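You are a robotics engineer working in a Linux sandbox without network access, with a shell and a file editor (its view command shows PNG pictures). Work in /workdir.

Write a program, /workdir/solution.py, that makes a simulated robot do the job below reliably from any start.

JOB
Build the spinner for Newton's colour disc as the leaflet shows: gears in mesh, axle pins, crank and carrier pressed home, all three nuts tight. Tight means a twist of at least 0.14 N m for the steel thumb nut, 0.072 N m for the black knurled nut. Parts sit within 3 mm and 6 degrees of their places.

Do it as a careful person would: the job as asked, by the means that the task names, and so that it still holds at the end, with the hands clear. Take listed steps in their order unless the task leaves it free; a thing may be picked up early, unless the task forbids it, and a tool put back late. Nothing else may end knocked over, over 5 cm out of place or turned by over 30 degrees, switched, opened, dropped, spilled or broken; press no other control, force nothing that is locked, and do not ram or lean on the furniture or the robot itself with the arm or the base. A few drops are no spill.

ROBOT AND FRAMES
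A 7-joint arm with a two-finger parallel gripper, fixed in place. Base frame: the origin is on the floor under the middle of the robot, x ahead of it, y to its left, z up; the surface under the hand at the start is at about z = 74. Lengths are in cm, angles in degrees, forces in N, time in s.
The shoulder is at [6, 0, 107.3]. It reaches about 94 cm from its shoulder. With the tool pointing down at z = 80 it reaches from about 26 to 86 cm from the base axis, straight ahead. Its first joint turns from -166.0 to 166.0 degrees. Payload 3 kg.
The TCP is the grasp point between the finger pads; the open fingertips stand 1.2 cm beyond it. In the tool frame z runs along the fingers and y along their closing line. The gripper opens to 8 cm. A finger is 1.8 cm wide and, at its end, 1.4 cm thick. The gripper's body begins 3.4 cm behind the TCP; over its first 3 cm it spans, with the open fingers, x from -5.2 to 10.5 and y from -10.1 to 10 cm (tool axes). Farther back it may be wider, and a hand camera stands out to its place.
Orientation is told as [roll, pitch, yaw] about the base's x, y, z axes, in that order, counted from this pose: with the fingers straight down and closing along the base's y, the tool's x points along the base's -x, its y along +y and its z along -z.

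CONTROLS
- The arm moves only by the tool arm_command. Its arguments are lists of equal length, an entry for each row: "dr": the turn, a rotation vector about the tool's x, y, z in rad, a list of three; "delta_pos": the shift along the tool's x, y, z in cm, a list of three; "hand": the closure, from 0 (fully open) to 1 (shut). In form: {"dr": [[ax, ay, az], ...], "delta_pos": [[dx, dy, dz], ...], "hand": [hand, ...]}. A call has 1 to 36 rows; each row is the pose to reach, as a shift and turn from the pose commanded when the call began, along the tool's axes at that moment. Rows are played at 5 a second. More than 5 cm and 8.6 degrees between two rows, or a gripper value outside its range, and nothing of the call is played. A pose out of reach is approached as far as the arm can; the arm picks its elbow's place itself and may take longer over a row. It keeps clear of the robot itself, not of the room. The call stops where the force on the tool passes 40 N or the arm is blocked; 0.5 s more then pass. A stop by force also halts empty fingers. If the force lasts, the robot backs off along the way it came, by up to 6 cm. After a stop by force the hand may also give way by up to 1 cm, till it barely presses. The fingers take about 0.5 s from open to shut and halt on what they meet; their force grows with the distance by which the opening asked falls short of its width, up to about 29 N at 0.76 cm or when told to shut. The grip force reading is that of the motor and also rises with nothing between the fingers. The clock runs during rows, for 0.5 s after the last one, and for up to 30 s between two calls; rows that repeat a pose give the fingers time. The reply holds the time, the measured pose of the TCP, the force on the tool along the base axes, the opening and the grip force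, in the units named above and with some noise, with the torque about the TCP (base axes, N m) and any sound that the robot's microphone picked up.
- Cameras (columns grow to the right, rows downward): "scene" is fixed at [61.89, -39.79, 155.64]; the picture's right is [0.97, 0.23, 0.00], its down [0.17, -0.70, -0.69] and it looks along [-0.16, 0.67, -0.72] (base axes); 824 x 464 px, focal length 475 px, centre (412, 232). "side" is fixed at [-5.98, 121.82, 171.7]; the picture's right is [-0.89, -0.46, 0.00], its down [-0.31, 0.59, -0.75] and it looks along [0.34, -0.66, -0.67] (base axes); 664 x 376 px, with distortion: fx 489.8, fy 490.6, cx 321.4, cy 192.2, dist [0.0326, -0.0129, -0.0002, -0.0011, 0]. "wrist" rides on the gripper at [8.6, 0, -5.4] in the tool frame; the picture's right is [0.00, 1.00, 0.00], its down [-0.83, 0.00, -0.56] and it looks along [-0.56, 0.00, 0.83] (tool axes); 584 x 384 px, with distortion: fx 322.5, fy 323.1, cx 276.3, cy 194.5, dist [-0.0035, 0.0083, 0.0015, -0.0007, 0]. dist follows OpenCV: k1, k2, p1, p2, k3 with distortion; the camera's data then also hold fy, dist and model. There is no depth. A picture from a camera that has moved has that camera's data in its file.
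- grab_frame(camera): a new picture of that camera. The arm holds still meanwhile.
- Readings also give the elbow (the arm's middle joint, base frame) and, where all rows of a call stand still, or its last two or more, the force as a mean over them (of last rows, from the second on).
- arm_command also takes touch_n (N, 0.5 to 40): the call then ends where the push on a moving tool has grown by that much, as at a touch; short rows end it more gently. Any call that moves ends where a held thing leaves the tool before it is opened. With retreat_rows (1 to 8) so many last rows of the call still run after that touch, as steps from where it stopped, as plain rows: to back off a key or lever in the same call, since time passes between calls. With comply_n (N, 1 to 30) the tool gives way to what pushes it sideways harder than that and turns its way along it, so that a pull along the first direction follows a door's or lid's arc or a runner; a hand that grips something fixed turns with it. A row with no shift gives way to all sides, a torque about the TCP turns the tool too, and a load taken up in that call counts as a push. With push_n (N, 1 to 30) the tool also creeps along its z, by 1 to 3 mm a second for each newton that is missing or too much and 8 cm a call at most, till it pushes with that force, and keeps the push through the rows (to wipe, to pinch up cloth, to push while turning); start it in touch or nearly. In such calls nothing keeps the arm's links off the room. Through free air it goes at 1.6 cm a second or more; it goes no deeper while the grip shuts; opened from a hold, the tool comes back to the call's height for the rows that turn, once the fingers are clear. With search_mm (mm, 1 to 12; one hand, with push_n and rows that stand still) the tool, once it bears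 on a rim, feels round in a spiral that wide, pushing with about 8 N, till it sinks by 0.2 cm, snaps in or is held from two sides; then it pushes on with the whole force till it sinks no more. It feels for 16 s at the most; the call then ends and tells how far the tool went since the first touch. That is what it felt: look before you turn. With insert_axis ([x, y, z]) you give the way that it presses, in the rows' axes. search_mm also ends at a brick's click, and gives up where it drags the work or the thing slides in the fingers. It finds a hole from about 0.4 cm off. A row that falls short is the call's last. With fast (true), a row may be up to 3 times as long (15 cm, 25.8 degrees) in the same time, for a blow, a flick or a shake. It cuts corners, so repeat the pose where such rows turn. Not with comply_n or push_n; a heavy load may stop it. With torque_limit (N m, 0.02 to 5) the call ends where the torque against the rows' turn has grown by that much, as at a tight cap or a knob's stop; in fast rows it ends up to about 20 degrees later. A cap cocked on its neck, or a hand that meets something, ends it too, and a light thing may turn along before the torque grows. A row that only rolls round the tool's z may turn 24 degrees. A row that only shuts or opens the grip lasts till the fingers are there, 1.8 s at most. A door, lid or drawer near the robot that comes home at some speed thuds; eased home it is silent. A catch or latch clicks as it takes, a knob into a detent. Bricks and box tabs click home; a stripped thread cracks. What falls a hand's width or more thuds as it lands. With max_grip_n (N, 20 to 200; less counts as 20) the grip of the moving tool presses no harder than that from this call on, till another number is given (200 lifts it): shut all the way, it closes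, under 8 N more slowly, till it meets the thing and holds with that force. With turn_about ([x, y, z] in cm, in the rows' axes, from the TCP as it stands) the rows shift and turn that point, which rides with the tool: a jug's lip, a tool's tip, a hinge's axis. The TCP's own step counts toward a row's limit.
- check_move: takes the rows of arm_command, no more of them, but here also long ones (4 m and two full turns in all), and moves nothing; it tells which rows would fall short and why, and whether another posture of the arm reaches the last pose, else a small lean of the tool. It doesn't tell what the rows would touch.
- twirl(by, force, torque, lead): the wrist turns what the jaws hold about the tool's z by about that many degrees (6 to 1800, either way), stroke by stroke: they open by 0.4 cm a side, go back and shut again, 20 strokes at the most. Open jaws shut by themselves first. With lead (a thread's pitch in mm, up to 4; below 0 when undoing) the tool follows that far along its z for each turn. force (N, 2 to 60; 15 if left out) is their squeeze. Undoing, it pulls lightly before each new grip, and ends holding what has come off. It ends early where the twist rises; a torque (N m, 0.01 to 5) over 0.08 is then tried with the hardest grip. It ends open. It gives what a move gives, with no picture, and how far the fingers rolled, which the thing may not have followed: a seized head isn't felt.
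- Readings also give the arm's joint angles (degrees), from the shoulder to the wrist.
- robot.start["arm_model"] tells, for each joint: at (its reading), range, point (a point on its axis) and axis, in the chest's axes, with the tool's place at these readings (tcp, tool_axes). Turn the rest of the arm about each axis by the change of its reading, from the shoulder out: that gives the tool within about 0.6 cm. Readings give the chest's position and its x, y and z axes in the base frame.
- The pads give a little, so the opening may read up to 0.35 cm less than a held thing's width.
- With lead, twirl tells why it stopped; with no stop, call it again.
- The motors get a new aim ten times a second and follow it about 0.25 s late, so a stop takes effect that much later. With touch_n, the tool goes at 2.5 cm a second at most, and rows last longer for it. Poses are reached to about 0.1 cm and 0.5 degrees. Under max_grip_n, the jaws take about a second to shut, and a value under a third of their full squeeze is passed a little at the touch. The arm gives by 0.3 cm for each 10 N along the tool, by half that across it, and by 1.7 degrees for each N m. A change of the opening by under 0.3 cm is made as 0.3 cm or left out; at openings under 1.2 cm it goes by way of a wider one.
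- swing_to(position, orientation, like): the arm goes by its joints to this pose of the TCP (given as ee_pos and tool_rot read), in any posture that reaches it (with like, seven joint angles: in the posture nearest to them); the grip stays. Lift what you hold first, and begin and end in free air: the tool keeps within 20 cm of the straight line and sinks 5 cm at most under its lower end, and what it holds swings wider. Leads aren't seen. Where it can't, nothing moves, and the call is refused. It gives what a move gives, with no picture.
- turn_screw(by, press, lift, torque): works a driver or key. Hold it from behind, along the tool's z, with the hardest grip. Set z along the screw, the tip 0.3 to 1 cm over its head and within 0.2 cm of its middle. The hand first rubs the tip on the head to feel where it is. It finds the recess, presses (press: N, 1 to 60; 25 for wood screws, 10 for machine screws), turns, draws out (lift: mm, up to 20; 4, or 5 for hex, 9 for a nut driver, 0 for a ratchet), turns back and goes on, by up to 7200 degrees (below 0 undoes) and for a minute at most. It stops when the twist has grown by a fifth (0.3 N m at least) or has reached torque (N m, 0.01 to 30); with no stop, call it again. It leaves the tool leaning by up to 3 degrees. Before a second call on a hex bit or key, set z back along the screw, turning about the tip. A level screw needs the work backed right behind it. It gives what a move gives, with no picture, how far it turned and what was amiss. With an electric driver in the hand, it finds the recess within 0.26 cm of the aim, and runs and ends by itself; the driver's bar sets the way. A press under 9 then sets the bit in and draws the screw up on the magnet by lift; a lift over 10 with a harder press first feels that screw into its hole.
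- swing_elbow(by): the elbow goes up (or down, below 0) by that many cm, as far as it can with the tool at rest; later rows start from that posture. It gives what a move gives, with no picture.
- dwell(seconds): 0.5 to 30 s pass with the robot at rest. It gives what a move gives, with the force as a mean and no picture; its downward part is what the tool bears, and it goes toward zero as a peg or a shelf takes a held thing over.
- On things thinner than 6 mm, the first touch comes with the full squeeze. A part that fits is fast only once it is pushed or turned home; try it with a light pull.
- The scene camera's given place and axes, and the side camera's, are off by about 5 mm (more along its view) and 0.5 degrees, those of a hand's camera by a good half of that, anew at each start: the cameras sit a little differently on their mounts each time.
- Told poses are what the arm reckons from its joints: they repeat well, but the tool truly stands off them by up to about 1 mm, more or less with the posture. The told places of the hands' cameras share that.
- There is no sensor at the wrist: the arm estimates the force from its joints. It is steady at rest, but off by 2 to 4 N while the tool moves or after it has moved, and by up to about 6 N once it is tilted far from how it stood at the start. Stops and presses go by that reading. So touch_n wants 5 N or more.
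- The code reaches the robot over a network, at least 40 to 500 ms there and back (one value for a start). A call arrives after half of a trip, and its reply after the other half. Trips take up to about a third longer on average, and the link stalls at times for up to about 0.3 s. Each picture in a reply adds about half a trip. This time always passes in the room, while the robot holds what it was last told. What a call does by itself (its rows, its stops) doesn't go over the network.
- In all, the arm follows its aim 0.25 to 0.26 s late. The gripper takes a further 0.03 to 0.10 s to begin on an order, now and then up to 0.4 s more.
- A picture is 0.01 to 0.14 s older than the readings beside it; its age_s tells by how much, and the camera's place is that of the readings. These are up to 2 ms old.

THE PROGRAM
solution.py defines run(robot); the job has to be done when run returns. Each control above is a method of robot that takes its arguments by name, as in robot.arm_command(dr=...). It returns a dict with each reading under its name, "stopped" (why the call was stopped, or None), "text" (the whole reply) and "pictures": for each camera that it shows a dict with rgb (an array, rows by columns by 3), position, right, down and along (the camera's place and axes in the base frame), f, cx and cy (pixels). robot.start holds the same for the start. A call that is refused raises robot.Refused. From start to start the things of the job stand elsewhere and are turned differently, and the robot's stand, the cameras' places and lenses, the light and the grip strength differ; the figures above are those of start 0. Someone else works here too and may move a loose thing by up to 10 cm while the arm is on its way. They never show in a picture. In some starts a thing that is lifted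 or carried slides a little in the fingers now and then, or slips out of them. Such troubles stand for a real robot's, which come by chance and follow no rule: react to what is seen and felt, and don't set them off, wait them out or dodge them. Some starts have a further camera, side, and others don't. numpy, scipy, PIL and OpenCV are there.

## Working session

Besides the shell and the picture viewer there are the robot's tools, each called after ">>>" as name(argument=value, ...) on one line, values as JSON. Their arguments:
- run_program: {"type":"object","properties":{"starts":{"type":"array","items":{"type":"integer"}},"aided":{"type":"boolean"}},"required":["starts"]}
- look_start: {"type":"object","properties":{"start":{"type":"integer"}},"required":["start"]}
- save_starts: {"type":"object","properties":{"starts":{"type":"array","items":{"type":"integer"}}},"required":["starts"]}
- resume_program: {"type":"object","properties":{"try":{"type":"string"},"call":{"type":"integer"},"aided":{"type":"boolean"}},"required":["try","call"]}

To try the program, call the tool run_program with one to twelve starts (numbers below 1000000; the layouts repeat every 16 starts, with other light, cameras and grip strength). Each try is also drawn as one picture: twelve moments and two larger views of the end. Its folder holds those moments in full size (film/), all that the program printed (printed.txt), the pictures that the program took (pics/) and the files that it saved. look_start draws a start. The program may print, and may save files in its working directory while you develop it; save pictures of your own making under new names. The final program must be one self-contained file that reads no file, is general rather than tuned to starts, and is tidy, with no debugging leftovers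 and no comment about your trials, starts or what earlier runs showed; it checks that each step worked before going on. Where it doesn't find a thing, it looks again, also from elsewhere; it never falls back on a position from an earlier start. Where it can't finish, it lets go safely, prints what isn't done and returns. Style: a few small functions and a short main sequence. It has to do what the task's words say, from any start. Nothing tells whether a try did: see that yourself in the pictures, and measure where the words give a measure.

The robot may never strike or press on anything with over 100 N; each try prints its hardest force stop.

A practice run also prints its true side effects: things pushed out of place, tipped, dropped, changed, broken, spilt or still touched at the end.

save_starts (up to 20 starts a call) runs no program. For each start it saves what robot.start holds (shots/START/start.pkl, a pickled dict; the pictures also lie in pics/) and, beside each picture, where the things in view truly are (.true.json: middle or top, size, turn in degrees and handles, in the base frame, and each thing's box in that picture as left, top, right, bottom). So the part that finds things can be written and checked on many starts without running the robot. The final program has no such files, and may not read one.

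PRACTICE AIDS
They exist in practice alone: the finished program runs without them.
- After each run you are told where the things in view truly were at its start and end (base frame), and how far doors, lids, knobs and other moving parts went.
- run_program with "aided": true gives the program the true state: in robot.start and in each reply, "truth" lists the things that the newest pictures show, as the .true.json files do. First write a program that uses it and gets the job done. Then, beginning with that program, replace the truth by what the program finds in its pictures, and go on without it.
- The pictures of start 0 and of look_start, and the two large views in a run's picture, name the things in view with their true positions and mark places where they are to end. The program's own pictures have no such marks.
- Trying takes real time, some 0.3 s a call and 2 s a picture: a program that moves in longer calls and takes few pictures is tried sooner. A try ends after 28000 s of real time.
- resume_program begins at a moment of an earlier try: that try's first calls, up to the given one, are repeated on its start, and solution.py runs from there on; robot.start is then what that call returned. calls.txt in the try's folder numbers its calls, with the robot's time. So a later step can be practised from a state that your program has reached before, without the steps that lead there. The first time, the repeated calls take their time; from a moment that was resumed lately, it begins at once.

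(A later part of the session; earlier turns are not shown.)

```bash
cd /workdir && sed -n 471,924p src/d_job.py
```

```text
    arm, pose, part = bench.arm, find.pose, find.pose.part
    if not pose.period:
        grips = [leaned_grip(Find(pose, find.floor, np.r_[find.place[:2], arm.bearing(find.place) + along], 0)) for along in range(100, 181, 20)]
        find.place[2] = bench.best_pose(grips, pose.width + 2, part)[1]
    tcp, yaw, lean = leaned_grip(find)
    scoop(arm, tcp, yaw, lean, pose.width)
    origin = (find.point(np.zeros(3)) - arm.position) @ tool_axes(yaw, lean)
    origin[1] = bench.aside - pose.axes[1] @ pose.grips[-1]
    set_down(bench, part, tool_axes(0, lean).T @ pose.axes, origin, max(lean - pose.tip, -60) + np.arange(0, 16, 5))


def stands_free(bench, find):
    """Whether a part stands level, with room for the usual grip."""
    part = find.pose.part
    tcp = grip_point(part, find.place, find.floor - part.bottom, True)
    rooms = bench.rooms([(tcp, yaw, 0) for yaw in grip_yaws(part, find.place[2])], part.width + 1.2, part)
    return not find.pose.tip and bench.is_level(find) and rooms.max() > 0.1


def recover(bench, part):
    """Finds a lost part and leaves it standing at a known place."""
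    find = search(bench, part)
    bench.tried.append(find.place)
    for _ in range(4):
        home, z = bench.home_of(part)
        at_home = np.linalg.norm((find.place - home)[:2]) < part.play + 0.15 and abs(find.floor - part.bottom - z) < 0.7
        if at_home and not find.pose.tip or stands_free(bench, find):
            del bench.lost[part]
            if not at_home:
                bench.strays[part] = (find.place, find.floor - part.bottom)
            return
        lay_out(bench, find)
        find = find_again(bench, part)
        if find.pose.tip:
            stand_up(bench, find)
            if part not in bench.lost:
                return
            find = find_again(bench, part)
    raise Mishap(f"the {part.name} does not stay upright")


# ---------------------------------------------------------------- sliding the base and the boards

def slide(bench, plate, way):
    """Slides a plate over the table by its nearest stud or peg, with the fingers closing along the way."""
    arm = bench.arm
    x, y, width, z = min(plate.handles, key=lambda handle: arm.distance(bench.spot(plate, *handle[:2])))
    tcp = np.r_[bench.spot(plate, x, y)[:2], plate.z + z]
    yaw = bench.best_yaw(tcp, np.degrees(np.arctan2(way[1], way[0])) + np.array([90, -90]), width + 2)
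    if not track(bench, plate, look_at(arm, tcp, LOOK_Z, yaw)):
        return seek_plate(bench, plate)
    before = bench.places[plate]
    tcp[:2] = bench.spot(plate, x, y)[:2]
    take(arm, tcp, yaw, width, 2.0)
    arm.move(tcp + [*way, 0], step=0.5)
    LOG("  slid", plate.name, way, arm.position - tcp, arm.force, arm.opening, SAID(arm))
    bench.places[plate] = before + (arm.position - tcp) * [1, 1, 0]
    release(arm, width + 2)
    seek_plate(bench, plate)
    bench.slid[plate] = bench.slid.get(plate, 0) + (bench.places[plate] - before)[:2]


def bring_near(bench, plate, spots):
    """Slides a plate by the shortest free way until these spots (x, y) on it are within reach."""
    arm = bench.arm

    def farthest(way):
        return max(arm.distance(bench.spot(plate, *spot)[:2] + way) for spot in spots)

    def free(way):
        others = [at(bench.places[other], other.top) for other in PLATES if other is not plate]
        points = np.vstack(others + [at(place, ring(2, 0)[:, :3]) for place, _ in bench.strays.values()])[:, :2]
        return all(plate.gap(bench.places[plate] + [*(way * part), 0], points) > 0.8 * part for part in (0.5, 1))
    for _ in range(4):
        if farthest(0) <= REACH:
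            return
        inward = arm.bearing(bench.places[plate]) + 180
        ways = (length * heading(inward + turn)[:2] for length in np.arange(1.5, 22, 0.5) for turn in (0, 15, -15, 30, -30, 45, -45, 60, -60))
        way = next((way for way in ways if farthest(way) < REACH - 1.5 and free(way)), None)
        if way is None:
            break
        slide(bench, plate, way)
    raise Trouble(f"the {plate.name} could not be brought within reach")


def put_back(bench):
    for plate in (GEAR_BOARD, NUT_BOARD):
        for _ in range(3):
            if np.linalg.norm(bench.slid.get(plate, 0)) > 3:
                slide(bench, plate, -bench.slid[plate])


# ---------------------------------------------------------------- fetching a part

def grip_yaws(part, yaw):
    """The hand's yaws at which a part that is turned so can be gripped."""
    return yaw + np.arange(0, 360, {BRIDGE: 180, CRANK: 180, BLUE_GEAR: 30, YELLOW_GEAR: 30}.get(part, 15))


def grip_point(part, place, z, on_floor):
    return np.r_[place[:2], z + max(part.grip_z, (part.bottom + FINGERTIP + 0.1) * on_floor)]


def locate(bench, part):
    """Looks at a loose part from above, and searches for it if need be; gives its exact place and height."""
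    arm, misses = bench.arm, 0
    for _ in range(8):
        if part in bench.lost:
            recover(bench, part)
        at_home = bench.at_home(part)
        if at_home and arm.distance(bench.where(part)[0]) > REACH:
            bring_near(bench, part.board, [p.home for p in PARTS if p.board is part.board and bench.at_home(p)])
        place, z = bench.where(part)
        yaw = bench.best_yaw(np.r_[place[:2], z + part.grip_z], grip_yaws(part, place[2]), part.width + 1.2, part)
        view = look_at(arm, place, max(LOOK_Z, z + 11), yaw + 90 * (misses % 2) * np.sign(wrap(arm.bearing(place) + 44 - yaw)))
        if at_home and not track(bench, part.board, view):
            seek_plate(bench, part.board)
            continue
        place, z = bench.where(part)
        found, score = find_face(view.behind([] if at_home else bench.bodies(part)), part.face, z, place, part.play if at_home else 1.2)
        LOG(" ", part.name, "seen", found - place, f"{score:.2f} yaw {arm.yaw - arm.bearing(place):.0f}")
        if score > (FAINT if misses % 2 else FOUND):
            return found if part.face.period else np.r_[found[:2], place[2]], z
        misses += 1
        if misses % 2 == 0:
            bench.lose(part, place)
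    raise Trouble(f"the {part.name} was not found")


def take_stock(bench):
    """Looks over both boards, and finds the parts that are missing from them."""
    for board in (NUT_BOARD, GEAR_BOARD):
        view = look_at(bench.arm, bench.spot(board, 0, -8), CARRY_Z + 2)
        if not track(bench, board, view):
            seek_plate(bench, board)
        for part in PARTS:
            place, z = bench.where(part)
            if part.board is board and part.home[1] < 0 and bench.arm.distance(place) < REACH:
                score = match_face([view], part.face, z, place, 0.4, yaws_of(part.face, place[2], 15))[1]
                LOG("  stock", part.name, score)
                if score < TRACE:
                    locate(bench, part)


def mesh_yaw(bench, part):
    """The turn at which a gear's tooth points into a gap of the pinion that it is to mesh with."""
    mate, face = MATES[part]
    view = look_at(bench.arm, bench.seat_of(mate)[0], LOOK_Z, bench.arm.yaw)
    seat, z = bench.seat_of(mate)
    found, score = find_face(view, face, z, seat, 0.4)
    LOG("  mate", found[:2] - seat[:2], wrap(found[2] - seat[2] + 15, 30), score)
    return -wrap(found[2] - seat[2] + 15, 30) * 12 / 28


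def grasp(bench, part, place, z):
    """Grips a part that stands at a place and height."""
    arm = bench.arm
    tcp = grip_point(part, place, z, part in bench.strays)
    yaw = bench.best_yaw(tcp, grip_yaws(part, place[2]), part.width + 1.2, part)
    take(arm, tcp - bench.aside * heading(yaw + 90), yaw, part.width, approach=4 + 4 * (part in bench.strays))
    ahead = (place[:2] - arm.position[:2]) @ heading(yaw)[:2]
    bench.hold = Hold(part, np.array([ahead, bench.aside]), arm.position[2] - z, place[2] - yaw)
    LOG("  grip", arm.opening, arm.force, bench.hold)


def pick(bench, part):
    arm = bench.arm
    if part in MATES:
        bench.mesh = mesh_yaw(bench, part)
    grasp(bench, part, *locate(bench, part))
    bench.strays.pop(part, None)
    bench.tried.clear()
    if not arm.move(arm.aim + 2.2 * UP, step=0.6):
        raise Mishap("the part could not be lifted: " + arm.reply["stopped"])


def held_at(arm, hold):
    """The place and height of a held part."""
    yaw = arm.reply["tool_rot"][2]
    return np.r_[arm.position[:2] + turned(hold.offset, yaw), yaw + hold.turn], arm.position[2] - hold.below


def check_hold(bench, view):
    """Sees how the part sits in the fingers by now; tells whether it could be made out."""
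    arm, hold, part = bench.arm, bench.hold, bench.hold.part
    if not arm.holds(part.width):
        raise Mishap("the part has left the fingers")
    place, z = held_at(arm, hold)
    rise, found, score = find_rise(view, part.face, z, place, np.arange(0.15, -0.5, -0.15), 2 * (part in MATES))
    shift = turned(found[:2] - place[:2], -arm.yaw)
    LOG("  in hand", shift + hold.offset * [0, 1], f"rise {rise:.2f} turn {found[2] - place[2] if part.face.period else 0:.2f} score {score:.2f} open {arm.opening}")
    if score < TRACE or part in PINS:
        return False
    hold.below -= rise
    hold.offset[1] += shift[1]
    hold.turn += found[2] - place[2] if part in MATES else 0
    bench.aside += (hold.offset[1] - bench.aside) / 3
    return True


def present(bench, part):
    """Brings a part to just over its seat; gives the TCP's place when it is home."""
    if not bench.hold:
        bring_near(bench, BASE, [(-STUD_X, 0), (STUD_X, 0)])
        pick(bench, part)
    arm, hold = bench.arm, bench.hold
    for _ in range(3):
        seat, z = bench.seat_of(part)
        yaws = [seat[2] - hold.turn] if part is CRANK and arm.turns_to(seat[2] - hold.turn, seat) else grip_yaws(part, seat[2])
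        yaw = bench.best_yaw(np.r_[seat[:2], z + hold.below], yaws, part.width + 1.2, part)
        axes, origin = hold.frame
        carry(bench, part, part.body @ axes.T + origin, np.r_[seat[:2], CARRY_Z], yaw)
        view = arm.look()
        seen = check_hold(bench, view)
        if track(bench, BASE, open_view(bench, BASE, view)):
            break
        seek_plate(bench, BASE)
    else:
        raise Mishap("the base is not seen well enough")
    seat, z = bench.seat_of(part)
    if part in MATES or part is BRIDGE:
        yaw += wrap(seat[2] + bench.mesh * (part in MATES) - yaw - hold.turn, part.face.period)
    goal = np.r_[seat[:2] - turned(hold.offset, yaw), z + hold.below]
    arm.hop(goal + (part.travel + 2.5) * UP, yaw)
    if arm.move(goal + (part.travel + (0.4 if seen else 1.0)) * UP, step=0.5, touch_n=8):
        arm.settle()
    return goal


def grip_anew(bench, part):
    """Grips a part that is on its seat but not home; gives the TCP's place when it is home."""
    (seat, z), rise = bench.seat_of(part), bench.fitted[part]
    if part is CRANK:
        seat[2] += crank_turn(bench)
    bench.lose(part, seat)
    grasp(bench, part, seat, z + rise)
    del bench.lost[part]
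    return np.r_[bench.arm.aim[:2], z + bench.hold.below]


# ---------------------------------------------------------------- joining; each way tells whether the part was felt to go home

def press(arm, force):
    """Presses down, and gives way to what pushes the hand aside."""
    arm.push(force, [arm.pose + np.r_[arm.force[:2] * GIVE * (arm.force[2] > 10), 0, 0, 0]] * 7)


def wiggle(arm, angle):
    arm.push(6, [arm.pose + [0, 0, 0, angle * np.sin(a), 0] for a in np.linspace(0, 2 * np.pi, 17)])
    LOG("  wiggle", arm.force, SAID(arm))


def slide_on(arm, part, goal):
    """Lowers a held part onto its seat, feeling for the way where it catches."""
    gap = enter(arm, goal, part.travel)
    for attempt in range(4):
        if gap < 0.3:
            break
        if part in MATES and gap < 1.2 or part is BRIDGE and attempt % 2:
            wiggle(arm, 1.5 if part is BRIDGE else 7)
        elif not feel_round(arm):
            arm.move(goal + (gap + 0.1) * UP, step=0.3)
        gap = lower(arm, goal)
    if part in BUSHES:
        press(arm, 12)
        press(arm, 25)
        gap = arm.position[2] - goal[2]
        LOG("  bush press", arm.position - goal, arm.force, SAID(arm))
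    return abs(gap) < 0.3 and arm.holds(part.width)


def press_on(arm, part, goal):
    """Enters a held part into a tight fit and presses it until it snaps home."""
    enter(arm, goal, part.travel)
    for force in (15, 25, 30, 30, 30, 30):
        press(arm, force)
        LOG("  press", force, arm.position - goal, arm.force, SAID(arm))
        if "snap" in arm.heard:
            return True
    return False


def screw_on(arm, part, goal):
    """Screws a thumb nut down until it has twice in a row withstood more than the twist that it needs."""
    enter(arm, goal, part.travel)
    tight = 0
    for _ in range(7):
        why = arm.twirl(by=1800, force=25, torque=0.22, lead=1.0)
        LOG("  twirl", arm.position - goal, arm.force, SAID(arm))
        tight = tight + 1 if "rose to the torque" in why else 0
        if tight == 2 or "nothing" in why:
            break
        arm.move(np.r_[arm.aim[:2], max(arm.aim[2], goal[2])])
    return tight == 2


def wind_back(arm, part, spot, force):
    """Lets go of a nut, rolls the hand back for a full stroke, grips the nut anew and bears down on it."""
    arm.ease()
    arm.grip(part.width + 0.8)
    arm.move(spot)
    arm.roll(arm.bearing(spot) + WRIST_TURNS[1] - 12 - arm.yaw)
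    arm.settle(0.06)
    arm.grip(0)
    if not arm.holds(part.width):
        raise Mishap("the nut has left its stud")
    arm.push(force, [arm.pose] * 4)


def screw_on_spindle(arm, part, goal):
    """Screws the black nut down and tightens it. The spindle would turn along, so the hand brakes it by bearing on the nut."""
    enter(arm, goal, part.travel)
    spot = np.r_[arm.aim[:2], goal[2] + 0.1]
    for _ in range(10):
        wind_back(arm, part, spot, 10)
        arm.roll(-264, push_n=10)
        LOG("  stroke", arm.position - goal, arm.force, SAID(arm))
    for aside in (0.3, 0.4, 0.5):
        wind_back(arm, part, spot, 30)
        arm.push(30, [arm.pose + np.r_[aside * heading(arm.bearing(spot)), 0, 0]] * 4)
        arm.roll(-90, step=4, push_n=30, torque_limit=0.4)
        LOG("  loaded", arm.position - goal, arm.force, arm.reply["wrist_torque"], SAID(arm))
        held = [not arm.roll(-18, step=3, push_n=30, torque_limit=0.12) for _ in range(4)]
        LOG("  held", held, arm.force, arm.heard)
        arm.move(np.r_[spot[:2], arm.aim[2]], step=0.2)
        if sum(held) >= 3:
            return True
    return False


JOINS = {**dict.fromkeys([*PINS, CRANK, CARRIER], press_on), **dict.fromkeys(THUMB_NUTS, screw_on), BLACK_NUT: screw_on_spindle}


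# ---------------------------------------------------------------- the steps of the job

def inspect(bench, part, gap, yaw):
    """How far over its seat a part is seen to stand, which can't be much more than the gap that was felt; and the score."""
    view = bench.arm.look()
    track(bench, BASE, view)
    seat, z = bench.seat_of(part)
    rises = np.arange(-0.15, np.clip(gap, 0, 3) + 0.6, 0.15)
    rise, found, score = find_rise(view, part.face, z, np.r_[seat[:2], yaw], rises, 2 if part is BRIDGE else 15)
    LOG("  seated", turned(found[:2] - seat[:2], -bench.arm.yaw), f"rise {rise:.2f} score {score:.2f}")
    return rise, score


def fit(bench, part):
    """Joins a part, and checks by feel and by sight that it is home."""
    arm, again = bench.arm, part in bench.fitted
    goal = grip_anew(bench, part) if again else present(bench, part)
    felt_home = JOINS.get(part, slide_on)(arm, part, goal)
    gap, yaw = arm.position[2] - goal[2], bench.where(part)[0][2]
    bench.hold, bench.fitted[part] = None, gap
    release(arm, part.width + 1.2)
    rise, score = inspect(bench, part, gap, yaw)
    bench.fitted[part] = rise if score > FOUND else max(gap, 0)
    if felt_home and (again or bench.fitted[part] < 0.3):
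        return
    if score < TRACE and not felt_home:
        bench.lose(part, goal)
    elif again and gap < 0.2:
        return bench.doubts.append(f"the {part.name} is on its seat, but was not felt to be fast")
    raise Mishap(f"the {part.name} is not home")


def crank_turn(bench):
    """How far the crank is turned from the way that the leaflet shows."""
    view = look_at(bench.arm, bench.seat_of(CRANK)[0], CARRY_Z, bench.arm.bearing(bench.seat_of(CRANK)[0]) + 44)
    track(bench, BASE, view)
    seat, z = bench.seat_of(CRANK)
    place, score = match_face([view], CRANK.face, z, seat, 0.25, seat[2] + np.arange(-180, 180, 2))
    LOG("  crank", place - seat, score)
    return place[2] - seat[2] if score > FAINT else 0.0


def set_crank(bench):
    """Turns the crank back by what tightening the black nut has turned it."""
    arm = bench.arm
    for _ in range(3):
        turn = crank_turn(bench)
        if abs(turn) < 3:
            return
        seat, z = bench.seat_of(CRANK)
        tcp, back = np.r_[seat[:2], z + CRANK.grip_z], np.clip(-turn, -100, 100)
        yaws = [yaw for yaw in grip_yaws(CRANK, seat[2] + turn) if abs(arm.unwound(yaw, tcp) + back - arm.bearing(tcp) - 44) < 144]
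        take(arm, tcp, bench.best_yaw(tcp, yaws, CRANK.width + 1.2, CRANK), CRANK.width)
        arm.roll(back, step=3, torque_limit=0.8)
        LOG("  turned", arm.force, SAID(arm))
        release(arm, CRANK.width + 1.2)


def back_off(bench, start_over):
    """Gets the hand clear after a mishap. A part that it still has as it should is kept, unless the step is to start over."""
    arm, hold = bench.arm, bench.hold
    has_something = arm.hand == 1 and arm.opening > 0.25
    if hold and (arm.holds(hold.part.width) or has_something and arm.position[2] > LOOK_Z):
        arm.move(np.r_[arm.aim[:2], max(arm.aim[2], CARRY_Z)], step=1.0)
        if start_over or not arm.holds(hold.part.width):
            set_down(bench, hold.part, *hold.frame, [0])
        return
    if has_something and bench.lost:
        arm.move(np.r_[arm.aim[:2], TABLE_Z + FINGERTIP], step=0.4, touch_n=7)
    for part in [hold.part] if hold else list(bench.lost) * (arm.hand == 1):
        bench.lose(part, arm.position)
    release(arm, arm.opening + 1.2)


def persist(step, bench, *what):
    """Does a step, and tries it anew after a mishap."""
    last, bench.failed = None, []
    for attempt in range(8):
        try:
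            if last:
                back_off(bench, attempt % 3 == 0)
            return step(bench, *what)
        except Mishap as mishap:
            LOG("  MISHAP", mishap, bench.arm.position, bench.arm.opening, SAID(bench.arm))
            last = mishap
            bench.failed.append(bench.arm.pose)
    raise Trouble(last)


def assemble(bench):
    for part in PARTS:
        if part not in bench.fitted:
            persist(fit, bench, part)
    persist(set_crank, bench)


def leave(bench):
    """Puts down what the hand still has, slides the boards back and lifts the hand clear."""
    if bench.hold or bench.arm.hand == 1:
        back_off(bench, True)
    put_back(bench)
    overview(bench.arm, bench.arm.bearing(bench.places.get(BASE, bench.arm.aim)))


def run(robot):
    bench = Bench(robot)
    try:
        survey(bench)
        calibrate(bench)
        persist(take_stock, bench)
        assemble(bench)
    except Trouble as trouble:
        LOG("NOT DONE", trouble)
        print(f"Not done: {trouble}. Still to fit:", ", ".join(part.name for part in PARTS if part not in bench.fitted) or "nothing")
    try:
        persist(leave, bench)
    except Trouble as trouble:
        print(f"The bench is not tidy: {trouble}.")
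    for doubt in bench.doubts:
        print(f"Not sure: {doubt}.")
    LOG("END", bench.doubts, SAID(bench.arm))
```

```bash
cd /workdir && cat st.py; cat lg2.sh; cat x8.py; python3 st.py 021
```

```text
import sys,glob,re
for f in sorted(glob.glob(f'runs/{sys.argv[1]}*/log.txt')):
    L=open(f).read().split('\n'); part=None; out=[]; 
    for i,l in enumerate(L,1):
        if l.startswith('=='): part=l.split(' #')[0][3:]
        if 'DROPPED' in l: m=re.search(r'\] (\d+) of (\d+)',l); out.append(f"{part}@{i}({m[1]}/{m[2]})")
        if 'left the tool' in l and 'MISHAP' in l or 'has left the fingers' in l: out.append(f"NATURAL {part}@{i}")
        if l.startswith('NOT DONE'): out.append(f"FAIL@{i}")
    print(f.split('/')[1][-3:].strip('t'),' '.join(out))
# lg2.sh RUN: condensed log of recoveries
python3 - "$@" <<'PY'
import sys,glob,re
f=glob.glob(f'runs/{sys.argv[1]}*/log.txt')[0]; a=int(sys.argv[2]) if len(sys.argv)>2 else 0; b=int(sys.argv[3]) if len(sys.argv)>3 else 99999
weak=0
for i,l in enumerate(open(f),1):
    if not a<=i<=b: continue
    l=re.sub(r' +',' ',l.strip()).replace('[ ','[').replace(' ]',']')
    if re.match(r'(base|gear board|nut board|stock|grip|in hand|seated|mate|mount|survey) ',l): continue
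    if ' seen ' in l and float(l.split()[-3])>0.36: continue
    if l.startswith('SEARCH'): lead=l; weak+=1; continue
    if l.startswith('examine'):
        sc=[float(x) for x in re.findall(r'\+\d\.\d\d (-?\d\.\d\d)',l)]
        if max(sc)<0.27 and weak: continue
    if l.startswith('lower') and abs(float(l.split(']')[0].split()[-1]))<0.25: continue
    if 'on purpose' in l: continue
    if weak: print(f'  ({weak} leads; last {" ".join(lead.split()[-6:])})'); weak=0
    l=re.sub(r'stops so far: \d+, the hardest at \d+ N|\(the readings are from after the stop\)|; the commanded pose is now the measured one|the arm was stopped on its way: |stop \d+: |it sank and bears again, or is held from two sides|\[meas\]','',l)
    print(i,l[:200])
PY

_play = Arm.play
def play_drop(self, rows, **o):
    f = getattr(self, "drop_in", None)
    if f is None or o or not (rows[-1][2] > CARRY_Z - 0.1 and len(rows) > 3): return _play(self, rows, **o)
    self.drop_in, n = None, int(f * (len(rows) - 1.5))
    total, rows = len(rows), (list(rows) + [rows[-1]] * 3)[:n + 3]
    self.call(self.robot.arm_command, dr=[Rotation.from_matrix(self.aim_axes.T @ tool_axes(*row[3:])).as_rotvec().tolist() for row in rows],
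              delta_pos=[((row[:3] - self.aim) @ self.aim_axes).tolist() for row in rows], hand=[1.0] * n + [1 - (self.opening + 0.9) / 8] * (len(rows) - n))
    heard = SAID(self); self.aim_here(); _play(self, [self.pose]); self.opening = 0.0
    LOG("  DROPPED at", rows[n][:3], n, "of", total, heard)
    self.reply["stopped"] = "dropped on purpose"
    return False
Arm.play = play_drop
_pick = pick
def pick(bench, part):
    _pick(bench, part)
    bench.arm.drop_in = bench.__dict__.setdefault("plan", {}).pop(PARTS.index(part), None)
_assemble = assemble
def assemble(bench):
    rng = np.random.default_rng(int(abs(sum(bench.robot.start["pictures"]["scene"]["position"])) * 1000) + int(1000 * abs(bench.arm.mount[0])))
    first = rng.choice([0, 0, 7, 7, 10])
    bench.plan = {k: round(float(rng.random()), 2) for k in range(18) if k >= first and rng.random() < 0.45}; LOG("PLAN", bench.plan)
    _assemble(bench)
_search = search
def search(bench, part):
    n = bench.__dict__.setdefault("searched", {}); n[part.name] = n.get(part.name, 0) + 1
    if n[part.name] > 5 or bench.arm.reply["time_s"] > 4200: raise Trouble("dev limit")
    return _search(bench, part)
64 axle pin@32(7/20) FAIL@71
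65 bush@138(11/15) FAIL@166
67 axle pin@27(11/18) yellow gear@105(13/16) crank spindle@125(12/20) FAIL@145
68 axle pin@36(19/23) blue gear@95(2/15) crank spindle@128(17/21) bridge@179(11/17) bush@203(13/16) bush@224(3/19) thumb nut@243(7/13) carrier@292(8/13) black nut@321(7/18)
69 pillar@114(17/20) FAIL@132
70 axle pin@29(17/20) NATURAL axle pin@58 FAIL@138
71 thumb nut@164(7/14) NATURAL thumb nut@173 FAIL@332
74 disc spindle@49(15/18) FAIL@80
75 NATURAL pillar@145 bush@186(3/19) crank@239(1/17) carrier@269(6/10) FAIL@290
77 axle pin@35(3/19) NATURAL axle pin@57 axle pin@98(16/22) FAIL@133
78 bush@163(4/22) carrier@226(1/9) colour disc@252(2/14) black nut@275(4/16)
79 axle pin@61(12/20) axle pin@93(17/21) disc spindle@134(1/16) spacer@153(9/16) pillar@204(0/10) pillar@225(11/20) FAIL@255
```

```bash
cd /workdir && cat dv.py cases.py ed.py; cat t20.py; cat mock.py | head -120
```

```text
"""dev: loads the model + vision code"""
import json,glob,cv2,numpy as np,pickle
src=''.join(open(f'/workdir/src/{n}.py').read() for n in ('a_model','b_vision','c_arm','d_job'))
def LOG(*a): print(*a)
def TRUTH(*a): return ""
exec(compile(src,'sol','exec'),globals())
np.set_printoptions(precision=2,suppress=True,linewidth=200)
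from mont import mont
def pic(png):
    c=json.load(open(png.replace('.png','.json'))); c['rgb']=cv2.imread(png)[:,:,::-1].copy(); return c
def P(run,n,cam='wrist'): return glob.glob(f'/workdir/runs/{run}*/pics/{int(n):03d}_{cam}.png')[0]
def state(run,call=None):
    fs=sorted(glob.glob(f'/workdir/runs/{run}*/state_*.pkl'))
    return pickle.load(open(fs[0] if call is None else [f for f in fs if int(f[-8:-4])==call][0],'rb'))
def V(run,n,mount=None):
    return View(pic(P(run,n)),state(run)['arm']['mount'] if mount is None else mount)
def tcp_of(v):
    A=v.told_axes; C=np.array([[0,1,0],[-0.8315,0,-0.5556],[-0.5556,0,0.8315]]).T
    T=A@C.T; return v.told_origin-T@np.array([8.6,0,-5.4]),T
def draw(v,items,scale=2,gain=1.0):
    im=cv2.resize(np.clip(v.image[:,:,::-1]*gain,0,255).astype(np.uint8),None,fx=scale,fy=scale,interpolation=cv2.INTER_CUBIC)
    for pts,col in items:
        for u in v.pixels(pts):
            cv2.circle(im,(int(round((u[0]+.5)*scale-.5)),int(round((u[1]+.5)*scale-.5))),1,col,-1)
    return im
def PC(run, call):
    """the picture taken at the last grab_frame up to this call"""
    d=glob.glob(f'/workdir/runs/{run}*')[0]
    g=[int(l.split()[0]) for l in open(d+'/calls.txt') if l.split()[-1]=='grab_frame']
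    fs=sorted(glob.glob(d+'/pics/*_wrist.png'), key=lambda f:int(f.split('/')[-1].split('_')[0]))[1:]
    return [f for c,f in zip(g,fs) if c<=call][-1]
def VC(run, call):
    return View(pic(PC(run,call)), state(run)['arm']['mount'])
def crop(im, c, h, scale):
    x,y=int(c[0]),int(c[1]); im=cv2.copyMakeBorder(im,h,h,h,h,cv2.BORDER_CONSTANT)
    return cv2.resize(im[y:y+2*h,x:x+2*h],None,fx=scale,fy=scale,interpolation=cv2.INTER_CUBIC)
def wview(f, mount, opening):
    v=View(pic(f),mount); tcp,T=tcp_of(v)
    corners=[np.array(list(itertools.product(*finger.T))) for finger in hand_boxes(opening)[:2]]
    return v.behind([tcp+(p*[1,s,1])@T.T for p in corners for s in (-1,1)])
def calls_pics(run):
    d=glob.glob(f'/workdir/runs/{run}*')[0]
    g=[int(l.split()[0]) for l in open(d+'/calls.txt') if l.split()[-1]=='grab_frame']
    fs=sorted(glob.glob(d+'/pics/*_wrist.png'), key=lambda f:int(f.split('/')[-1].split('_')[0]))[1:]
    return list(zip(g,fs))
def shots_of(run,a,b,p,n=2,h=4.5,size=280):
    """crops of the nearest pictures of a point between two calls"""
    m=state(run)['arm']['mount']; out=[]
    for c,f in calls_pics(run):
        if a<=c<=b:
            v=wview(f,m,8.0); u=v.pixels([p])[0]
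            if v.sees(u[None],25)[0]: out.append((np.linalg.norm(v.origin-p),c,v,u))
    ims=[]
    for d,c,v,u in sorted(out,key=lambda t:t[0])[:n]:
        r=int(h*322/d); im=crop(np.clip(v.image[:,:,::-1]*1.2,0,255).astype(np.uint8),u,r,size/2/r); cv2.putText(im,f'{run[-2:]} #{c}',(3,14),0,0.5,(255,255,255)); ims.append(cv2.resize(im,(size,size)))
    return ims
"""labelled search pictures of dropped parts"""
from dv import *
def bench_of(run, call):
    st=state(run,call); b=Bench.__new__(Bench); d=st['bench']
    b.places={PLATES[k[1]]:v for k,v in d['places'].items()}
    for key in ('fitted','strays','lost'): setattr(b,key,{PARTS[k[1]]:v for k,v in d[key].items()})
    b.hold=None;b.tried=[];b.aside=0
    return b,st['arm']['mount']
# run, state call, part, first call, last call, true middle, tip
CASES=[('019_start44',164,2,24,132,(10.2,66.0),100),
('019_start36',96,2,96,106,(39.7,45.5),0),('019_start36',157,4,157,187,(55,55.9),180),('019_start36',187,6,202,216,(35.4,48.3),62),('019_start36',264,9,274,285,(36.4,57.6),0),
('019_start36',317,14,331,455,(57.3,23.3),90),('019_start36',470,15,481,492,(66.3,35.8),0),('019_start36',508,17,539,549,(58.06,37.56),0),
('019_start33',56,1,56,200,(57.1,40.6),96),('019_start33',738,2,748,760,(42.4,42.4),100),('019_start33',848,5,861,893,(49.3,49),0),('019_start33',893,8,904,914,(66.5,38.3),0),
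('019_start33',996,12,1007,1018,(66.8,26.6),0),('019_start33',1033,15,1043,1160,(74,33.3),119),
('019_start35',35,0,35,47,(37,51),96),('019_start35',221,6,221,232,(25.4,65.6),62),('019_start35',356,8,356,368,(53.6,27.7),90),('019_start35',482,11,482,492,(53,33.3),180),
('019_start35',502,11,502,660,(0,0),0),('019_start35',1157,13,1171,1255,(45.5,17.8),0)]
def load(case):
    run,call,k,a,b,true,tip=case; bench,m=bench_of(run,call); part=PARTS[k]; bench.lose(part,np.zeros(2))
    if run=='019_start44': bench.places[BASE]=np.array([58.94,47.7,76.27])
    wide,close=[],[]
    for c,f in calls_pics(run):
        if a<=c<=b:
            v=wview(f,m,8.0); tcp,T=tcp_of(v)
            if abs(tcp[2]-CARRY_Z)<0.6: wide.append((c,v,np.r_[(tcp-4*T[:,0])[:2],0]))
            elif abs(tcp[2]-LOOK_Z-2)<0.6: close.append((c,v,np.r_[tcp[:2],0]))
    return bench,part,wide,[close[i:i+3] for i in range(0,len(close)-2,3)]
def sub(f, *pairs):
    p=f'/workdir/src/{f}.py'; s=open(p).read()
    for a,b in zip(pairs[::2],pairs[1::2]):
        assert s.count(a)==1,(s.count(a),a[:80]); s=s.replace(a,b)
    open(p,'w').write(s)
def func(f,name,new,indent=''):
    """replace a whole function"""
    import re
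    p=f'/workdir/src/{f}.py'; s=open(p).read()
    a=s.index(f'\n{indent}def {name}(')+1
    m=re.compile(r'\n\n+(?=%s[^ \n])'%indent if not indent else r'\n\n+(?= {0,4}[^ \n])').search(s,a)
    b=m.start() if m else len(s)-1
    open(p,'w').write(s[:a]+new.strip('\n')+s[b:])
from cases import *
from multiprocessing import Pool
cv2.setNumThreads(1)
CS=[('020_start52',365,14,373,391),('020_start52',365,14,455,475),('020_start52',365,14,478,492),('020_start52',365,14,523,537),('020_start52',365,14,541,552),('020_start52',365,14,562,580),('020_start48',829,14,839,850)]
def one(c):
    run,call,k,a,b=c; bench,part,wide,close=load((run,call,k,a,b,0,0)); H=bench.bodies(part)+bench.pegs(part)
    tri=close[0]; lead=tri[0][2]; views=[v.behind(H) for _,v,_ in tri]; floors=TABLE_Z+np.array([0,0.45,0.9,1.35,1.8,2.2,2.7,3.15,3.6,4.05]); out=[]
    for pose in part.poses[:2]:
        place=best_find(bench,views,[pose],floors[[0,3,5,7]],lead,4).place
        f=best_find(bench,views,[pose],floors,place,1,yaws_of(pose,place[2],4.5)); out.append(f"{pose.tip}: +{f.floor-74:.2f} {f.score:.2f} {f.place}")
    return f"{a} "+" | ".join(out)
if __name__=='__main__':
    for r in Pool(2).imap(one,CS): print(r,flush=True)
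"""dev: a kinematic stand-in for the robot with stubbed vision, to catch plain errors. mock.py LAYOUT"""
import sys,pickle,numpy as np,inspect as _ins,os,time
from scipy.spatial.transform import Rotation as Ro
lay=int(sys.argv[1]); L=pickle.load(open('/workdir/layouts.pkl','rb'))[lay]
start=pickle.load(open(f'/workdir/shots/{lay}/start.pkl','rb'))
code=open('/workdir/solution.py').read(); os.makedirs('/tmp/mock',exist_ok=True); os.chdir('/tmp/mock')
G={'__name__':'sol'}; sys.modules['sol']=type(sys)('sol'); G=sys.modules['sol'].__dict__
exec(compile(code,'solution.py','exec'),G)
FD=G['FINGERS_DOWN']; vals=list(L.values()) if isinstance(L,dict) else list(L)
TRUE={p:np.array(v,float)[:3] for p,v in zip(G['PLATES'],vals[:3])}
def up(name):
    for f in _ins.stack(0)[1:]:
        if name in f.frame.f_locals: return f.frame.f_locals[name]
def inside(fn): return any(f.function==fn for f in _ins.stack(0))
class Robot:
    class Refused(Exception): pass
    def __init__(s):
        s.start=start; s.p=np.array(start['ee_pos'],float); s.A=Ro.from_euler('xyz',start['tool_rot'],degrees=True).as_matrix()@FD; s.op=8.; s.t=0; s.pics=0; s.h=0
    def rep(s,stopped=None,text=''):
        return {'ee_pos':s.p.tolist(),'tool_rot':Ro.from_matrix(s.A@FD).as_euler('xyz',degrees=True).tolist(),'wrist_force':[0,0,0],'wrist_torque':[0,0,0],'opening':s.op,'stopped':stopped,'text':text,'time_s':round(s.t,1),'joint angles':[]}
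    def arm_command(s,dr,delta_pos,hand,**o):
        assert 1<=len(dr)<=36
        d=np.vstack([[0,0,0],delta_pos]); r=Ro.from_rotvec(np.vstack([[0,0,0],dr])); w=(r[:-1].inv()*r[1:]).as_rotvec(degrees=True); st=np.linalg.norm(np.diff(d,axis=0),axis=1)
        for a,b in zip(w,st):
            pure=b<1e-6 and np.hypot(*a[:2])<1e-4
            if b>5 or np.linalg.norm(a)>(24 if pure else 8.6): print('REFUSED',a,b,[f.function for f in _ins.stack(0)][1:7]); raise s.Refused('row')
        s.t+=0.2*len(dr)+0.8
        if inside('slide') and s.h==1 and hand[-1]==1: TRUE[up('plate')][:2]+=(s.A@d[-1])[:2]
        s.p=s.p+s.A@d[-1]; s.A=s.A@r[-1].as_matrix()
        if hand[-1]<1: s.op=8*(1-hand[-1])
        elif s.h<1: s.op=0 if inside('play_drop') and not inside('grip') else (up('width') if inside('take') or inside('scoop') else up('part').width) 
        if hand[-1]==1 and s.h<1 and inside('grip'):
            fr=[f for f in _ins.stack(0) if f.function in('take','scoop','wind_back')][0].frame.f_locals; s.op=(fr['width'] if 'width' in fr else fr['part'].width)-0.05
        s.h=hand[-1]
        if inside('lower'): s.p[2]+=0.5; return s.rep("stopped in row 3: the commanded pose now lies on the row's line")
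        if o.get('torque_limit',1)<0.2: return s.rep('stopped: torque')
        return s.rep(text='heard: snap' if o.get('push_n',0)>=15 else '')
    def twirl(s,**o): s.t+=30; s.op+=0.8; s.h=0.5; return s.rep('the twist rose to the torque')
    def grab_frame(s,camera):
        s.pics+=1; s.t+=0.5; c=dict(start['pictures']['wrist']); C=np.array([[0,1,0],[-0.8315,0,-0.5556],[-0.5556,0,0.8315]]); 
        c['right'],c['down'],c['along']=(C@s.A.T).tolist(); c['position']=(s.p+s.A@[8.6,0,-5.4]).tolist()
        return {'pictures':{'wrist':c}}
G['spot_plate']=lambda view,plate,*a,**k:(TRUE[plate].copy(),0.8)
G['find_plate']=lambda view,plate,*a:(TRUE[plate].copy(),0.9)
G['fit_mount']=lambda views,place:(np.zeros(6),place,0.1)
def match_face(views,face,z,centre,reach,yaws):
    b=up('bench'); part=up('part')
    if inside('take_stock') and not inside('locate'): return np.array(centre,float),(0.1 if part is G['DISC_SPINDLE'] else 0.6)
    if inside('best_find'): return np.r_[centre[:2],yaws[len(yaws)//2]],0.5+0.1*((face.tip>0)!=(part in STOOD))
    if inside('crank_turn'): match_face.n+=1; return np.r_[centre[:2],centre[2]+(140,40,0,0,0)[match_face.n]],0.5
    if inside('take_stock') and b.at_home(part) and not match_face.once>1: match_face.once+=1; return np.array(centre,float),0.1
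    return np.array(centre,float),0.6
STOOD=set(); _su=G['stand_up']
def su(b,f): _su(b,f); STOOD.add(f.pose.part)
G['stand_up']=su
match_face.n=-1; match_face.once=0
G['match_face']=match_face; G['fit_outline']=lambda view,o,place,z,*a:(np.array(place,float),0.9)
r=Robot(); t=time.time(); G['run'](r); G['_LOG'].flush(); print('robot s',round(r.t),'pics',r.pics,'cpu',round(time.time()-t))
```

```bash
cd /workdir && sh lg2.sh 021_start69 110 140 | cut -c1-190; echo ------; sh lg2.sh 021_start75 265 300 | cut -c1-190; echo -----; sh lg2.sh 021_start77 50 140 | cut -c1-190
```

```text
113 carry 19 [84 84 84 84 84 83 83 86 89 89 90 90 90 88 88 90 90 91 94]
114 DROPPED at [42.68 61.16 91.] 17 of 20 #212 t=346.1 heard: thud
116 == pillar #216 t=351.2
  (3 leads; last 90 76.45 [38.14 65.46 210.] 0.54)
120 examine [40.2 67.22 211.5] | 0: +0.00 0.09 | 90: +0.00 0.56 TRUE [53.1, 44.6, 79.0] tilt 0 [40.2, 67.2, 74.7] tilt 90
121 scoop [-0.08 0.05 3.2] 3.58 of 1.6 yaw -2 lean 0 #235 t=411.4
122 MISHAP the fingers missed their hold [40.12 67.27 78.05] 3.58 #235 t=411.4
123 == pillar #238 t=415.4
  (1 leads; last 90 74.0 [40.07 67.49 217.5] 0.4)
125 examine [40.22 67.26 31.5] | 0: +0.00 0.09 | 90: +0.00 0.58 TRUE [53.1, 44.6, 79.0] tilt 0 [40.2, 67.2, 74.7] tilt 90
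126 MISHAP the arm did not reach its pose [39.69 66.59 91.47] 3.6 #248 t=454.4 out of reach, approached as far as the arm can: row 1 (row 1: the arm is stretched; short by 0.2 cm and 6.0 deg
127 MISHAP the arm did not reach its pose [39.6 66.23 94.66] 8.0 #251 t=458.2 out of reach, approached as far as the arm can: row 2 (row 2: the arm is stretched; short by 1.3 cm and 0.0 degr
128 MISHAP the arm did not reach its pose [39.38 65.97 97.15] 8.0 #254 t=461.1 out of reach, approached as far as the arm can: row 2 (row 2: the arm is stretched; short by 1.3 cm and 0.0 deg
129 MISHAP the arm did not reach its pose [39.21 65.58 99.65] 8.0 #257 t=464.0 out of reach, approached as far as the arm can: row 2 (row 2: the arm is stretched; short by 1.3 cm and 0.0 deg
130 MISHAP the arm did not reach its pose [39.04 65.31 101.55] 8.0 #260 t=467.0 out of reach, approached as far as the arm can: row 2 (row 2: the arm is stretched; short by 1.3 cm and 0.0 de
131 MISHAP the arm did not reach its pose [38.85 65.06 103.01] 8.0 #263 t=469.7 out of reach, approached as far as the arm can: row 2 (row 2: the arm is stretched; short by 1.7 cm and 0.0 de
132 NOT DONE the arm did not reach its pose
134 slid gear board [4.2 7.87] [4.16 7.82 0.01] [-0.3 -1.7 3.1] 2.35 #273 t=486.3
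135 SEEK gear board [24.35 75.87 320.89] [0.03 -0.02 -0.45] [1.0, 1.0]
136 END [] #280 t=497.9
------
268 carry 9 [84 84 84 82 84 87 90 91 94]
269 DROPPED at [60.59 30.79 90.03] 6 of 10 #572 t=1564.5 
271 == carrier #576 t=1569.6
  (1 leads; last 0 74.0 [63.94 25.6 0.] 0.57)
273 examine [64.88 25.25 303.] | 0: +0.00 0.42 | 63: +0.00 0.24 | 119: +0.00 0.54 TRUE
274 scoop [-0.04 -0.04 0.01] 3.28 of 3.4 yaw 115 lean 0 #592 t=1633.8 
275 carry 26 [81 82 85 88 88 88 88 87 84 81 81 81 81 81 81 81 81 82 82 82 82 82 82 82 82 81]
276 lay [20.1 65.89 77.84] 99.93 3.28
277 lower [-0.08 -0.03 1.49] [0.9 -0.8 0.3] #594 t=1644.3  | touch
278 examine [20.16 66.49 178.5] | 0: +2.20 0.44 | 63: +2.20 0.15 | 119: +2.20 0.54 TRUE
279 scoop [-0.04 -0. -0.04] 3.25 of 3.4 yaw 101 lean 45 #607 t=1699.6 
280 carry 22 [80 81 81 81 81 81 81 81 81 82 82 82 81 81 81 81 81 81 81 81 81 82]
281 set down False [15.39 59.42 78.34] yaw -30 lean -45 of -60 3.25
283 MISHAP the arm did not reach its pose [15.27 59.2 91.44] 8.01 #618 t=1721.2 out of reach, approached as far as the arm can: row 4 (row 4: joint 5, 6 at its end (1 is at the shoulder); sh
284 MISHAP the arm did not reach its pose [15.44 58.83 92.9] 8.01 #621 t=1723.6 out of reach, approached as far as the arm can: row 2 (row 2: joint 5, 6 at its end (1 is at the shoulder); sh
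285 MISHAP the arm did not reach its pose [15.5 58.56 93.9] 8.01 #624 t=1726.2 out of reach, approached as far as the arm can: row 2 (row 2: joint 5, 6 at its end (1 is at the shoulder); sho
286 MISHAP the arm did not reach its pose [15.59 58.32 94.59] 8.01 #627 t=1728.8 out of reach, approached as far as the arm can: row 2 (row 2: joint 5, 6 at its end (1 is at the shoulder); s
287 MISHAP the arm did not reach its pose [15.74 58.04 95.91] 8.01 #630 t=1731.4 out of reach, approached as far as the arm can: row 2 (row 2: joint 5, 6 at its end (1 is at the shoulder); s
288 MISHAP the arm did not reach its pose [15.84 57.77 96.89] 8.01 #633 t=1734.0 out of reach, approached as far as the arm can: row 2 (row 2: joint 5, 6 at its end (1 is at the shoulder); s
289 MISHAP the arm did not reach its pose [15.97 57.4 97.81] 8.01 #636 t=1736.7 out of reach, approached as far as the arm can: row 2 (row 2: joint 5, 6 at its end (1 is at the shoulder); sh
290 NOT DONE the arm did not reach its pose
291 MISHAP the arm did not reach its pose [17.32 55.4 98.31] 8.01 #637 t=1738.4 out of reach, approached as far as the arm can: row 2 (row 2: joint 5, 6 at its end (1 is at the shoulder); sh
292 MISHAP the arm did not reach its pose [17.49 55.19 99.63] 8.01 #640 t=1742.3 out of reach, approached as far as the arm can: row 2 (row 2: joint 5, 6 at its end (1 is at the shoulder); s
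293 MISHAP the arm did not reach its pose [17.57 54.94 100.58] 8.01 #643 t=1744.9 out of reach, approached as far as the arm can: row 2 (row 2: joint 5, 6 at its end (1 is at the shoulder); 
294 MISHAP the arm did not reach its pose [17.73 54.68 101.54] 8.01 #646 t=1747.5 out of reach, approached as far as the arm can: row 2 (row 2: joint 5, 6 at its end (1 is at the shoulder); 
295 MISHAP the arm did not reach its pose [17.84 54.47 102.1] 8.01 #649 t=1750.1 out of reach, approached as far as the arm can: row 2 (row 2: joint 5, 6 at its end (1 is at the shoulder); s
296 MISHAP the arm did not reach its pose [17.94 54.3 102.8] 8.01 #652 t=1752.9 out of reach, approached as far as the arm can: row 2 (row 2: joint 5, 6 at its end (1 is at the shoulder); sh
297 MISHAP the arm did not reach its pose [18.03 54.1 103.3] 8.01 #655 t=1755.5 out of reach, approached as far as the arm can: row 2 (row 2: joint 5, 6 at its end (1 is at the shoulder); sh
298 MISHAP the arm did not reach its pose [18.16 53.86 104.43] 8.01 #658 t=1758.0 out of reach, approached as far as the arm can: row 2 (row 2: joint 5, 6 at its end (1 is at the shoulder); 
299 END [] #658 t=1758.0 out of reach, approached as far as the arm can: row 2 (row 2: joint 5, 6 at its end (1 is at the shoulder); short by 2.0 cm and 0.0 degrees) | 
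-----
50 scoop [-0.02 0.01 0.46] 0.46 of 0.6 yaw 129 lean 0 #113 t=347.4
51 carry 6 [80 80 82 82 82 82]
52 lay [56.71 37.78 78.01] 98.76 0.46
53 lower [0.02 0.08 3.28] [0.8 -0.6 1.4] #115 t=352.0 touch
54 examine [55.19 36.76 117.] | 0: +0.90 0.18 | 96: +2.70 0.51 TRUE [25.2, 66.6, 78.0] tilt 0 [55.6, 36.1, 77.3] tilt 96
55 scoop [-0.02 0.03 0.01] 0.49 of 0.6 yaw 79 lean 45 #130 t=411.9
56 carry 15 [81 81 81 82 82 83 83 83 85 85 85 85 86 85 84]
57 MISHAP stopped in row 5: the held thing left the tool [50.74 41.38 81.23] 0.0 #131 t=413.4 the held thing left the tool 
58 == axle pin #134 t=417.4
  (1 leads; last 96 76.45 [54.62 37.97 112.5] 0.45)
60 examine [54.22 38.03 115.5] | 0: +2.70 0.12 | 96: +2.70 0.54 TRUE [25.2, 66.6, 78.0] tilt 0 [54.7, 37.3, 77.3] tilt 96
61 scoop [0.02 0.02 0.41] 0.49 of 0.6 yaw 76 lean 0 #147 t=481.1
62 carry 4 [80 81 82 82]
63 lay [55.82 38.69 77.96] 97.61 0.49
64 lower [-0.03 0.04 3.29] [-0.1 0.6 0.5] #149 t=485.2 touch
65 examine [56.72 37.82 135.] | 0: +2.70 0.09 | 96: +2.70 0.58 TRUE [25.2, 66.6, 78.0] tilt 0 [57.4, 37.3, 77.3] tilt 96
66 scoop [0. 0.04 2.2] 2.55 of 0.6 yaw 97 lean 45 #162 t=541.9 stops so far: 1
67 MISHAP the fingers missed their hold [55.81 38.78 80.52] 2.55 #162 t=541.9 stops so far: 1
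68 == axle pin #165 t=545.5
  (1 leads; last 96 76.45 [56.84 37.76 135.] 0.54)
70 examine [56.71 37.82 135.] | 0: +2.70 0.08 | 96: +2.70 0.57 TRUE [25.2, 66.6, 78.0] tilt 0 [57.4, 37.3, 77.3] tilt 96
71 scoop [0.03 -0.04 0.42] 0.49 of 0.6 yaw 81 lean 0 #180 t=609.5 stops so far: 1
72 carry 4 [81 82 81 81]
73 lay [60.49 42.25 77.97] 97.29 0.49
74 lower [0.01 0.02 1.45] [-1.2 -2.2 0.9] #182 t=615.1 stops so far: 1 | touch
75 examine [61.93 40.74 133.5] | 0: +2.70 0.13 | 96: +2.70 0.57 TRUE [25.2, 66.6, 78.0] tilt 0 [62.6, 40.2, 77.3] tilt 96
76 scoop [0.03 -0.03 -0.02] 0.49 of 0.6 yaw 96 lean 45 #196 t=673.9 stops so far: 1
77 carry 16 [80 81 81 81 82 82 83 84 86 86 86 85 85 87 85 84]
78 set down True [29.03 60.9 79.74] yaw 15 lean -51 of -51 0.49
83 carry 17 [83 84 84 84 84 84 84 83 83 83 83 83 83 85 88 91 94]
86 lower [0.01 -0.1 1.52] [0.9 -0.9 1.2] #219 t=711.9 stops so far: 1 | touch
87 search [1.8 -1.1 2.2] #220 t=715.4 went: [0.06, 0.02, -1.1] | stops so far: 1 |  
88 lower [0.09 0.02 0.4] [1.4 -1.2 2.3] #221 t=716.6 stops so far: 1 | touch
89 press 15 [0.18 -0.01 0.38] [-2.4 -2.7 13.8] #222 t=718.6 stops so far: 1
90 press 25 [0.13 0.03 -0.15] [-3.6 -2.3 24.] #223 t=720.6 heard: snap | stops so far: 1
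93 == axle pin #228 t=725.6
97 carry 20 [83 83 83 83 84 84 84 85 85 85 84 83 83 83 83 83 85 88 91 94]
98 DROPPED at [54.27 45.25 83.1] 16 of 22 #239 t=746.7 stops so far: 1
100 == axle pin #243 t=751.4
  (6 leads; last 96 74.0 [66.33 53.72 240.] 0.42)
108 examine [66.9 53.72 243.] | 0: +0.00 0.26 | 96: +0.00 0.32 TRUE [67.4, 54.3, 74.6] tilt 96 [58.7, 37.4, 78.5] tilt 0
  (14 leads; last 96 74.0 [70.92 50.25 135.] 0.32)
131 MISHAP the place is out of reach [63.9 42.72 94.03] 7.95 #338 t=1304.8 stops so far: 1
132 == axle pin #341 t=1313.3
133 NOT DONE dev limit
134 END [] #343 t=1316.9 stops so far: 1
```

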